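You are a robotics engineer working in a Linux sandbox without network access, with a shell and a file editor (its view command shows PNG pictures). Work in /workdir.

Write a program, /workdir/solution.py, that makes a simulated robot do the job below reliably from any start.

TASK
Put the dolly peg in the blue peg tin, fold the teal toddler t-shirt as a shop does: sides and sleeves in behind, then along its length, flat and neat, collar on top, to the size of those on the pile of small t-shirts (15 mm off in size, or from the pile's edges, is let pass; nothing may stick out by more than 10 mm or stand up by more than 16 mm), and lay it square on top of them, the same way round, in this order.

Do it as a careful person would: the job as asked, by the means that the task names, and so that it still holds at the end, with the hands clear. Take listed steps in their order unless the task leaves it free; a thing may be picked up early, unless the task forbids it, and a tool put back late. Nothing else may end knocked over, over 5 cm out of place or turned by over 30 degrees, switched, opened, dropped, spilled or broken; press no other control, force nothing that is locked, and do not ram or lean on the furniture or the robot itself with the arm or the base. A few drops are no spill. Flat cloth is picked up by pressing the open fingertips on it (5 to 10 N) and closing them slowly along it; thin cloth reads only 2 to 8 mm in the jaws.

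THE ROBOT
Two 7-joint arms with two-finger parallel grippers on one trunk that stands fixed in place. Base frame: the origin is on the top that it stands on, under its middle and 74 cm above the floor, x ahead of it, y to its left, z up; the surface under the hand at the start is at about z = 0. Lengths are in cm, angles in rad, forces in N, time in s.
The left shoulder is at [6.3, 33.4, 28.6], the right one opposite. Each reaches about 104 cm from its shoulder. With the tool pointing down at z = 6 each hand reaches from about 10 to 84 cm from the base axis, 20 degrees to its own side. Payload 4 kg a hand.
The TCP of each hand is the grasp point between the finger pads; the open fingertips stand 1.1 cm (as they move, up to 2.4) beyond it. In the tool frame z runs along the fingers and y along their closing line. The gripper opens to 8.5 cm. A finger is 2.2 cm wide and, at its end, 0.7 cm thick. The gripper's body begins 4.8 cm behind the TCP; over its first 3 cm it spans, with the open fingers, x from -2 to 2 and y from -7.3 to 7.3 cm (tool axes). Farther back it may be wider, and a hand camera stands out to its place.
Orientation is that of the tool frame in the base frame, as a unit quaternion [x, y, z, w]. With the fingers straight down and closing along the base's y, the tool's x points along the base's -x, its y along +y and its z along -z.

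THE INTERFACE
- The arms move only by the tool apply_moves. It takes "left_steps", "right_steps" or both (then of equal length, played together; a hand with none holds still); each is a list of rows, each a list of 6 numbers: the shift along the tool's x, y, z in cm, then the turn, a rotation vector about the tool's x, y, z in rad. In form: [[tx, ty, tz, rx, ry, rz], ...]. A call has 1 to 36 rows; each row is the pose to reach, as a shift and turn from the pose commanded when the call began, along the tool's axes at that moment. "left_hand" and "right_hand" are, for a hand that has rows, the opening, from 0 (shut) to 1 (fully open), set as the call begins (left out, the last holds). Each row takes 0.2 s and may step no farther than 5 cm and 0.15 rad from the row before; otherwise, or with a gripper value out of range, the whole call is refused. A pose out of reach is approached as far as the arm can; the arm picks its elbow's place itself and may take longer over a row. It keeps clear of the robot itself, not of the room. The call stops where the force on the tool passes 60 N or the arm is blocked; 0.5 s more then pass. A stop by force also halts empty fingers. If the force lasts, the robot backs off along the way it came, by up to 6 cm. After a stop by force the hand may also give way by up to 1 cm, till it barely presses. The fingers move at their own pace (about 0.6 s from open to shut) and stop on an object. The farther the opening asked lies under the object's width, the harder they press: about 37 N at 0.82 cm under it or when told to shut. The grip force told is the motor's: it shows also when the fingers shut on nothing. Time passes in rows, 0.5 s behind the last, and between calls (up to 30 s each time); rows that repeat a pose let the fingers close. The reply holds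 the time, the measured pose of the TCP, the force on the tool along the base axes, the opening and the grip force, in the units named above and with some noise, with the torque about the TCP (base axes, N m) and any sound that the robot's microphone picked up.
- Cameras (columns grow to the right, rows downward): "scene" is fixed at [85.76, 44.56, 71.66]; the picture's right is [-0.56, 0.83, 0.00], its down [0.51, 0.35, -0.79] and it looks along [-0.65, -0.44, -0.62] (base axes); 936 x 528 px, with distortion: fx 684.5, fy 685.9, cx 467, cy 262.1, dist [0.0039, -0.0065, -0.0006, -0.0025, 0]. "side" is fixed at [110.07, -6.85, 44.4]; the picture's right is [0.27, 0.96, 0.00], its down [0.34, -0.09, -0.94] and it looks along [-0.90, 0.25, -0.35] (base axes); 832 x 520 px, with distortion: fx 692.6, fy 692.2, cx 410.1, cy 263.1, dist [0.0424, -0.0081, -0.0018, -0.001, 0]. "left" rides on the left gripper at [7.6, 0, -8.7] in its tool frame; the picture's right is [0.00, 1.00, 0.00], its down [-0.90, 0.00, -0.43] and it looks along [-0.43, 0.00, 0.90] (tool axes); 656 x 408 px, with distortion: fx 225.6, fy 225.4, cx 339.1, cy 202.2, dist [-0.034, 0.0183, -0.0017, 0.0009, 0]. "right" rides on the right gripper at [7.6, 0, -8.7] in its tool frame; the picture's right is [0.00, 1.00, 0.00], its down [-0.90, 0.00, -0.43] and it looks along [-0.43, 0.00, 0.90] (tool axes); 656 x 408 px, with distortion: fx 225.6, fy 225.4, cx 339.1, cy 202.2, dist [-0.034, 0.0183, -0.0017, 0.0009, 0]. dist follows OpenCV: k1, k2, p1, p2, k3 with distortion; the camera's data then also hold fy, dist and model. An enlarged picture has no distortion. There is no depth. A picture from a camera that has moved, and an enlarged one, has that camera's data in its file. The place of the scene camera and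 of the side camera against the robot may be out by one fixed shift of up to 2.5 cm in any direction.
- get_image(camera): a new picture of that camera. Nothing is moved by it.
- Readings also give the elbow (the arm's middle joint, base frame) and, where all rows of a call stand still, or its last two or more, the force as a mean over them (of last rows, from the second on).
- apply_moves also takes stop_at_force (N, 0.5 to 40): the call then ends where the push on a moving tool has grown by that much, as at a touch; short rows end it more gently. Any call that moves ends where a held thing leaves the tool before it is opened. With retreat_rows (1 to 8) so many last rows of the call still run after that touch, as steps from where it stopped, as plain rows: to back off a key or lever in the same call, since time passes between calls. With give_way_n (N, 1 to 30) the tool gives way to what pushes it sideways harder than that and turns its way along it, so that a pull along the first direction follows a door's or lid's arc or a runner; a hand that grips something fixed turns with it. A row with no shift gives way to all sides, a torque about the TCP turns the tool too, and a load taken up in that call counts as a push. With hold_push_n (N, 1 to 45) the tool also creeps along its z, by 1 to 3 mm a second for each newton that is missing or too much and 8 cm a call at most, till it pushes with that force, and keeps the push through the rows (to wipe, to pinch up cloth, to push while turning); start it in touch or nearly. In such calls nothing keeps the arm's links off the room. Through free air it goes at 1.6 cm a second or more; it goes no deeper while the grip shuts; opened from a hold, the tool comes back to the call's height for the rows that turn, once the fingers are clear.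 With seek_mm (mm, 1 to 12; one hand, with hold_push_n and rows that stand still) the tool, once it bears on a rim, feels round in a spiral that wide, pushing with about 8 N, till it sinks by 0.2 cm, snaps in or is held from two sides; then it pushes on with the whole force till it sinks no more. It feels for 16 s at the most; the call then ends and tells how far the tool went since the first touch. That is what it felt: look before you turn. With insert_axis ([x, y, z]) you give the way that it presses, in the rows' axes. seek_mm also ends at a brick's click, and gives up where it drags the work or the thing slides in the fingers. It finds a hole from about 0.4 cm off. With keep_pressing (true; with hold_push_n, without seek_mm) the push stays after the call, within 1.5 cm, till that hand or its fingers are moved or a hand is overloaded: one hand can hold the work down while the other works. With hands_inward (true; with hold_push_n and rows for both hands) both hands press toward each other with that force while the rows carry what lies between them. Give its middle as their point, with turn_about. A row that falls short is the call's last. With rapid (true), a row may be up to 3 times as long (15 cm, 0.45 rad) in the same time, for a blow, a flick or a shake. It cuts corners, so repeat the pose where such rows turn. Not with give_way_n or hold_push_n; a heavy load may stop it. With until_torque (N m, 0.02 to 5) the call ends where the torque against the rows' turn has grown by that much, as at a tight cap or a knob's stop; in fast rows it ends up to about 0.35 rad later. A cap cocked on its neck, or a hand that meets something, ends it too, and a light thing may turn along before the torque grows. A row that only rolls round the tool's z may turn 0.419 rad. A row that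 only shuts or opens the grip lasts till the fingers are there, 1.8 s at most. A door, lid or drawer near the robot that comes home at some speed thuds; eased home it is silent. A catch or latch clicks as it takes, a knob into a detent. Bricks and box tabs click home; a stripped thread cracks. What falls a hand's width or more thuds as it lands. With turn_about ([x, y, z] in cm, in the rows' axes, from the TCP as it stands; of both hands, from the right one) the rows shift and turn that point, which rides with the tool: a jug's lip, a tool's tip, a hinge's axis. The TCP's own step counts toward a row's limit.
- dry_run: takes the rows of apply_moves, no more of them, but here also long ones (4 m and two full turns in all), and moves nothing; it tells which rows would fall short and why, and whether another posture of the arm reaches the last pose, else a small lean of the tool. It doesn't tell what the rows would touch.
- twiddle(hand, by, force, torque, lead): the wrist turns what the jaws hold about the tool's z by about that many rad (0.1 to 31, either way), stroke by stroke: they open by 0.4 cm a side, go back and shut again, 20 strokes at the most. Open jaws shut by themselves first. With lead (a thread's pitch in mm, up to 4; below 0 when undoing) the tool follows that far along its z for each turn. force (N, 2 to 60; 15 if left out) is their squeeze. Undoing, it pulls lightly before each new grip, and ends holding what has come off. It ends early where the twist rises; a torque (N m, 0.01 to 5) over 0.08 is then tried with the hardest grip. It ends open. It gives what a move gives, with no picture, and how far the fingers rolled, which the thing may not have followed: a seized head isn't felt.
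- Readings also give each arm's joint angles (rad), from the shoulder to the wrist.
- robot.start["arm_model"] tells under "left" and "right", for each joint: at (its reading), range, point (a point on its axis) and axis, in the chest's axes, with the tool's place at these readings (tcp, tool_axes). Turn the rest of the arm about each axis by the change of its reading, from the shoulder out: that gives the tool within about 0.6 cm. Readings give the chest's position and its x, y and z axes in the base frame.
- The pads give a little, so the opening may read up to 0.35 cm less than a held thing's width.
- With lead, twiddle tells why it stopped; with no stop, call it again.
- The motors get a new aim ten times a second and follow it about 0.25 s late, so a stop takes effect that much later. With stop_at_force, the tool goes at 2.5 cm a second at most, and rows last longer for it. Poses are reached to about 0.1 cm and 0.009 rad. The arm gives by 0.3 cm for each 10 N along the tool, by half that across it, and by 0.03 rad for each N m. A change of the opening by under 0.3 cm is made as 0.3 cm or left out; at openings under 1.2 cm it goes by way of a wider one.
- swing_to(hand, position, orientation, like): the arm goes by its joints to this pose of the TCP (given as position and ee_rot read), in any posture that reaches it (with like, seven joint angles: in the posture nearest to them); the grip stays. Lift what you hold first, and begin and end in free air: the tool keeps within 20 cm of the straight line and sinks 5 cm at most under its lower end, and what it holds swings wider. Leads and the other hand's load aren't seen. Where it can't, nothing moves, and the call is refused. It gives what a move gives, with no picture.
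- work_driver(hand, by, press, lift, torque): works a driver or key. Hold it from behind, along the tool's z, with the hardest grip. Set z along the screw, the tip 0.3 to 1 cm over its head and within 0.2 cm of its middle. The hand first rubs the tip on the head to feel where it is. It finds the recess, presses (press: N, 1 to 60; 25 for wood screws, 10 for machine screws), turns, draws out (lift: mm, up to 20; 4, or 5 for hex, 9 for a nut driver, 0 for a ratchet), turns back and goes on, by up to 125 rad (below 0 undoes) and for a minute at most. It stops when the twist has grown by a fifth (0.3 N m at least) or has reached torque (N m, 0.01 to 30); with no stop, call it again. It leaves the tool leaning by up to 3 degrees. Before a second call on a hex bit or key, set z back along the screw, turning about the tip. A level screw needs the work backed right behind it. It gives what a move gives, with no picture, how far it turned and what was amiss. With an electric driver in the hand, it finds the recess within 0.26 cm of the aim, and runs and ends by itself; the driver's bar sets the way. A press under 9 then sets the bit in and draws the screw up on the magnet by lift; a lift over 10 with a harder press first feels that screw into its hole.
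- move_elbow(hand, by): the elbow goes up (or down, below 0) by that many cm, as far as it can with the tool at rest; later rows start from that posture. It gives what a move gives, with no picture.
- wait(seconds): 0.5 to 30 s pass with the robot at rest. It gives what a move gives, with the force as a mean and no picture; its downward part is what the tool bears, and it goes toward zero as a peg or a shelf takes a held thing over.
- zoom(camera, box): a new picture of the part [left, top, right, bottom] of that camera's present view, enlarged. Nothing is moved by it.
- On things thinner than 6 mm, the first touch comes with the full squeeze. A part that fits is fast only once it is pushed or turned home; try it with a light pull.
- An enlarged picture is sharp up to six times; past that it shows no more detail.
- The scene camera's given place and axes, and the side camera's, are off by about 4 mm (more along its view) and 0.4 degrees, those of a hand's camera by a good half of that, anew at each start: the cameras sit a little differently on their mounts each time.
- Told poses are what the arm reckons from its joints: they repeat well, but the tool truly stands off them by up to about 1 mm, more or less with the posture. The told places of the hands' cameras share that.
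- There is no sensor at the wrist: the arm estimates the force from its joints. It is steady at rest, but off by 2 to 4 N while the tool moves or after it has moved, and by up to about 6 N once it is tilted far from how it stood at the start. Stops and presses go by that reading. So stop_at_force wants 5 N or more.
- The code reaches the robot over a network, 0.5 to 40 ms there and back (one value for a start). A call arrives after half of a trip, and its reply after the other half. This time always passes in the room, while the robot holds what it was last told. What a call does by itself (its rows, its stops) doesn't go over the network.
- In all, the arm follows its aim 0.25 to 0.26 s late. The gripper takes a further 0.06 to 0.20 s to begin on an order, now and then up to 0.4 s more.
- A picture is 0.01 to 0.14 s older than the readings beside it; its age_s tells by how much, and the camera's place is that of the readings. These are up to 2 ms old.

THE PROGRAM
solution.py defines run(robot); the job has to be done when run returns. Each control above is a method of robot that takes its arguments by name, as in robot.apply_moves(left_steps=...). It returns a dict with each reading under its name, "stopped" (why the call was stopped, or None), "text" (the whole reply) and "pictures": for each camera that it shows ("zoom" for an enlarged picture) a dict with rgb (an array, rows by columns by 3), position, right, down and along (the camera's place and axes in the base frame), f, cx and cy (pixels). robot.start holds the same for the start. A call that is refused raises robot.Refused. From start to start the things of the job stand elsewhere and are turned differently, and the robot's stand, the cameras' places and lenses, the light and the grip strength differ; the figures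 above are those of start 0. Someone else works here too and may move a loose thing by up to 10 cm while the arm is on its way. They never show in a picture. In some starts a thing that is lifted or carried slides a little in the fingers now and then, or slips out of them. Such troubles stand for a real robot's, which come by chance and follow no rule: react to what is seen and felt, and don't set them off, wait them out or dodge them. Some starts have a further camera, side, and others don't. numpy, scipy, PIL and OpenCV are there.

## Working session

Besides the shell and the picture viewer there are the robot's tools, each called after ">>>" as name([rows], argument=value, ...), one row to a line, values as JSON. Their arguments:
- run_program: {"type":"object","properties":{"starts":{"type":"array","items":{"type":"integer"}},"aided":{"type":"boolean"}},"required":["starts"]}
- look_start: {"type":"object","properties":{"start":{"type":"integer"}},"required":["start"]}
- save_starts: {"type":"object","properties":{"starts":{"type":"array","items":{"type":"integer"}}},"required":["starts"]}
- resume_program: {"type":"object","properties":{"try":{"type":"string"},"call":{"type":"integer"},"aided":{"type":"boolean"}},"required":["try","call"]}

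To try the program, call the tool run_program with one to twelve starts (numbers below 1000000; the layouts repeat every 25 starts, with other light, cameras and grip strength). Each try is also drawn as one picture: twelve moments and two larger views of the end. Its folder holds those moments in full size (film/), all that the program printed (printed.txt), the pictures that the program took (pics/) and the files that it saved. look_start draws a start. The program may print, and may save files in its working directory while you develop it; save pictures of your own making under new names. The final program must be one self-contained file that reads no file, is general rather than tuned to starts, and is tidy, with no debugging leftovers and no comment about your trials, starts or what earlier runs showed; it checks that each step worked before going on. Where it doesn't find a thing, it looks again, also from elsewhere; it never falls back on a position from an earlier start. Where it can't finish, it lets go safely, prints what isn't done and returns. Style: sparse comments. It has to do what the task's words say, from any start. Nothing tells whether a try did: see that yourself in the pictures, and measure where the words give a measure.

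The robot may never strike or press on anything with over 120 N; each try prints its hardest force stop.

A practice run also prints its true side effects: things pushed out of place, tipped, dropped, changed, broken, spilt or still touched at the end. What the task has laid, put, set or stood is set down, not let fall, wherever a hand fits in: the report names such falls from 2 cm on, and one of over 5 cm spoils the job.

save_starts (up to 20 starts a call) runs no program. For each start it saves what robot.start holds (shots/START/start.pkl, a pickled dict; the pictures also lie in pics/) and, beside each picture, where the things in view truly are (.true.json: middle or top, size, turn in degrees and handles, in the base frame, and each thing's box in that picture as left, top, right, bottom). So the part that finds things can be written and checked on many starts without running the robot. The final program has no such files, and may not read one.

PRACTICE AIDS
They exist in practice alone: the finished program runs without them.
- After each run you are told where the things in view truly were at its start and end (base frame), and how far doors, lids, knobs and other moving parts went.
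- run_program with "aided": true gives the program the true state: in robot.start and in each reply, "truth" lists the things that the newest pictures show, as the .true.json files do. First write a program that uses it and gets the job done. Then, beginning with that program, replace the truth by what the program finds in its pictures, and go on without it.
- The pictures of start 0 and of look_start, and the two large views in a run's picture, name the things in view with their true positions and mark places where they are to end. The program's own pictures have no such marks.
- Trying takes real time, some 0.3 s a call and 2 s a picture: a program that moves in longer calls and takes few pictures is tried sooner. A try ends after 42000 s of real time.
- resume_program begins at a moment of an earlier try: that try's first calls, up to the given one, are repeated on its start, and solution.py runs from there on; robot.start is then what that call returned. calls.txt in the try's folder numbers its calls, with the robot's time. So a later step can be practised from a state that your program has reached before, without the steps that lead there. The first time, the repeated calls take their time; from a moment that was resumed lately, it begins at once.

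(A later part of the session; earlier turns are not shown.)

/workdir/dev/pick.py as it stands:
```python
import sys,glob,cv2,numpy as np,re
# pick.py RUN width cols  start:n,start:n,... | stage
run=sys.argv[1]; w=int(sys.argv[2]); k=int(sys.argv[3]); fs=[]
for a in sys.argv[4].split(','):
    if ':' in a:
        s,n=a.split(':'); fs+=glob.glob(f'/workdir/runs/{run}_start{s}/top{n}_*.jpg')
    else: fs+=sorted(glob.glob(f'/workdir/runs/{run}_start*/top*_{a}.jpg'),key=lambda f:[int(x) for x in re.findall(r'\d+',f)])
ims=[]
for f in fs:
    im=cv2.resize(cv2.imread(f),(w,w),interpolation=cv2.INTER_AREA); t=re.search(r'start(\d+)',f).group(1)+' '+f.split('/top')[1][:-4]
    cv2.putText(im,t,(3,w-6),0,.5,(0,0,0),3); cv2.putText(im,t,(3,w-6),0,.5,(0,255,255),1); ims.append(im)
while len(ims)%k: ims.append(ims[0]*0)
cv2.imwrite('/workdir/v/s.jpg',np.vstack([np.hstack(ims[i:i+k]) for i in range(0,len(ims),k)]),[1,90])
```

```bash
cd /workdir; cat dev/seq.sh; sh dev/seq.sh 027 | cut -c1-260; python3 dev/pick.py 027 260 8 hung 2>&1 | tail -2; cp v/s.jpg v/s1.jpg;  python3 dev/pick.py 027 260 8 cuffs; python3 -c "
import cv2,numpy as np
a,b=cv2.imread('/workdir/v/s1.jpg'),cv2.imread('/workdir/v/s.jpg'); w=max(a.shape[1],b.shape[1]); f=lambda x:np.pad(x,((0,0),(0,w-x.shape[1]),(0,0))); cv2.imwrite('/workdir/v/s.jpg',np.vstack([f(a),f(b)]))"
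```

```text
cd /workdir; for d in $(ls -d runs/$1_start* | sort -t t -k3 -n); do echo -n "${d##*start}: "; grep -E "^MOVE|NO ROUTE|pinch False|carry False|^end|Error" $d/log.txt | sed -E 's/.*pinch False.*/(p!)/; s/.*carry False.*/(c!)/; s/MOVE //; s/ +NO ROUTE.*/NR/' | tr '\n' ' '; tail -1 $d/printed.txt | cut -c1-60; done
402: kite hung cuffs open side strip packet stacked end 2138 The peg is in the tin and the t-shirt lies folded on the pil
409: kite hung cuffs open side strip (p!) strip NR side NR kite kite hung kite hung end 2657 Not finished (dev limit): the t-shirt is not neatly folded o
412: kite hung side strip packet (p!) packet (p!) packet (p!) packet (p!) packet (p!) packet (p!) packet (p!) end 2260 Not finished (dev limit): the t-shirt is not neatly folded o
418: kite hung cuffs kite hung cuffs open side kite hung kite end 2901 Not finished (dev limit): the t-shirt is not neatly folded o
422: kite hung cuffs open open side (p!) side (p!) side (p!) side strip packet (p!) end 2108 Not finished (dev limit): the t-shirt is not neatly folded o
424: kite hung cuffs open open side strip packet stacked end 2649 The peg is in the tin and the t-shirt lies folded on the pil
427: kite hung cuffs open side (p!) side (p!) side (p!) side (p!) side (p!) side (p!) side (p!) end 1612 Not finished (dev limit): the t-shirt is not neatly folded o
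434: kite hung cuffs side strip packet NR open open side strip packet stacked end 2918 Not finished (dev limit): the t-shirt is not neatly folded o
437: kite hung cuffs open side strip packet stacked end 2403 The peg is in the tin and the t-shirt lies folded on the pil
443: kite hung cuffs open open side strip packet stacked end 2424 The peg is in the tin and the t-shirt lies folded on the pil
447: kite hung cuffs open (p!) kite hung open side (p!) side (p!) side NR kite hung end 2381 Not finished (dev limit): the t-shirt is not neatly folded o
449: kite hung cuffs kite kite hung cuffs open side (p!) side strip end 2611 Not finished (dev limit): the t-shirt is not neatly folded o
```

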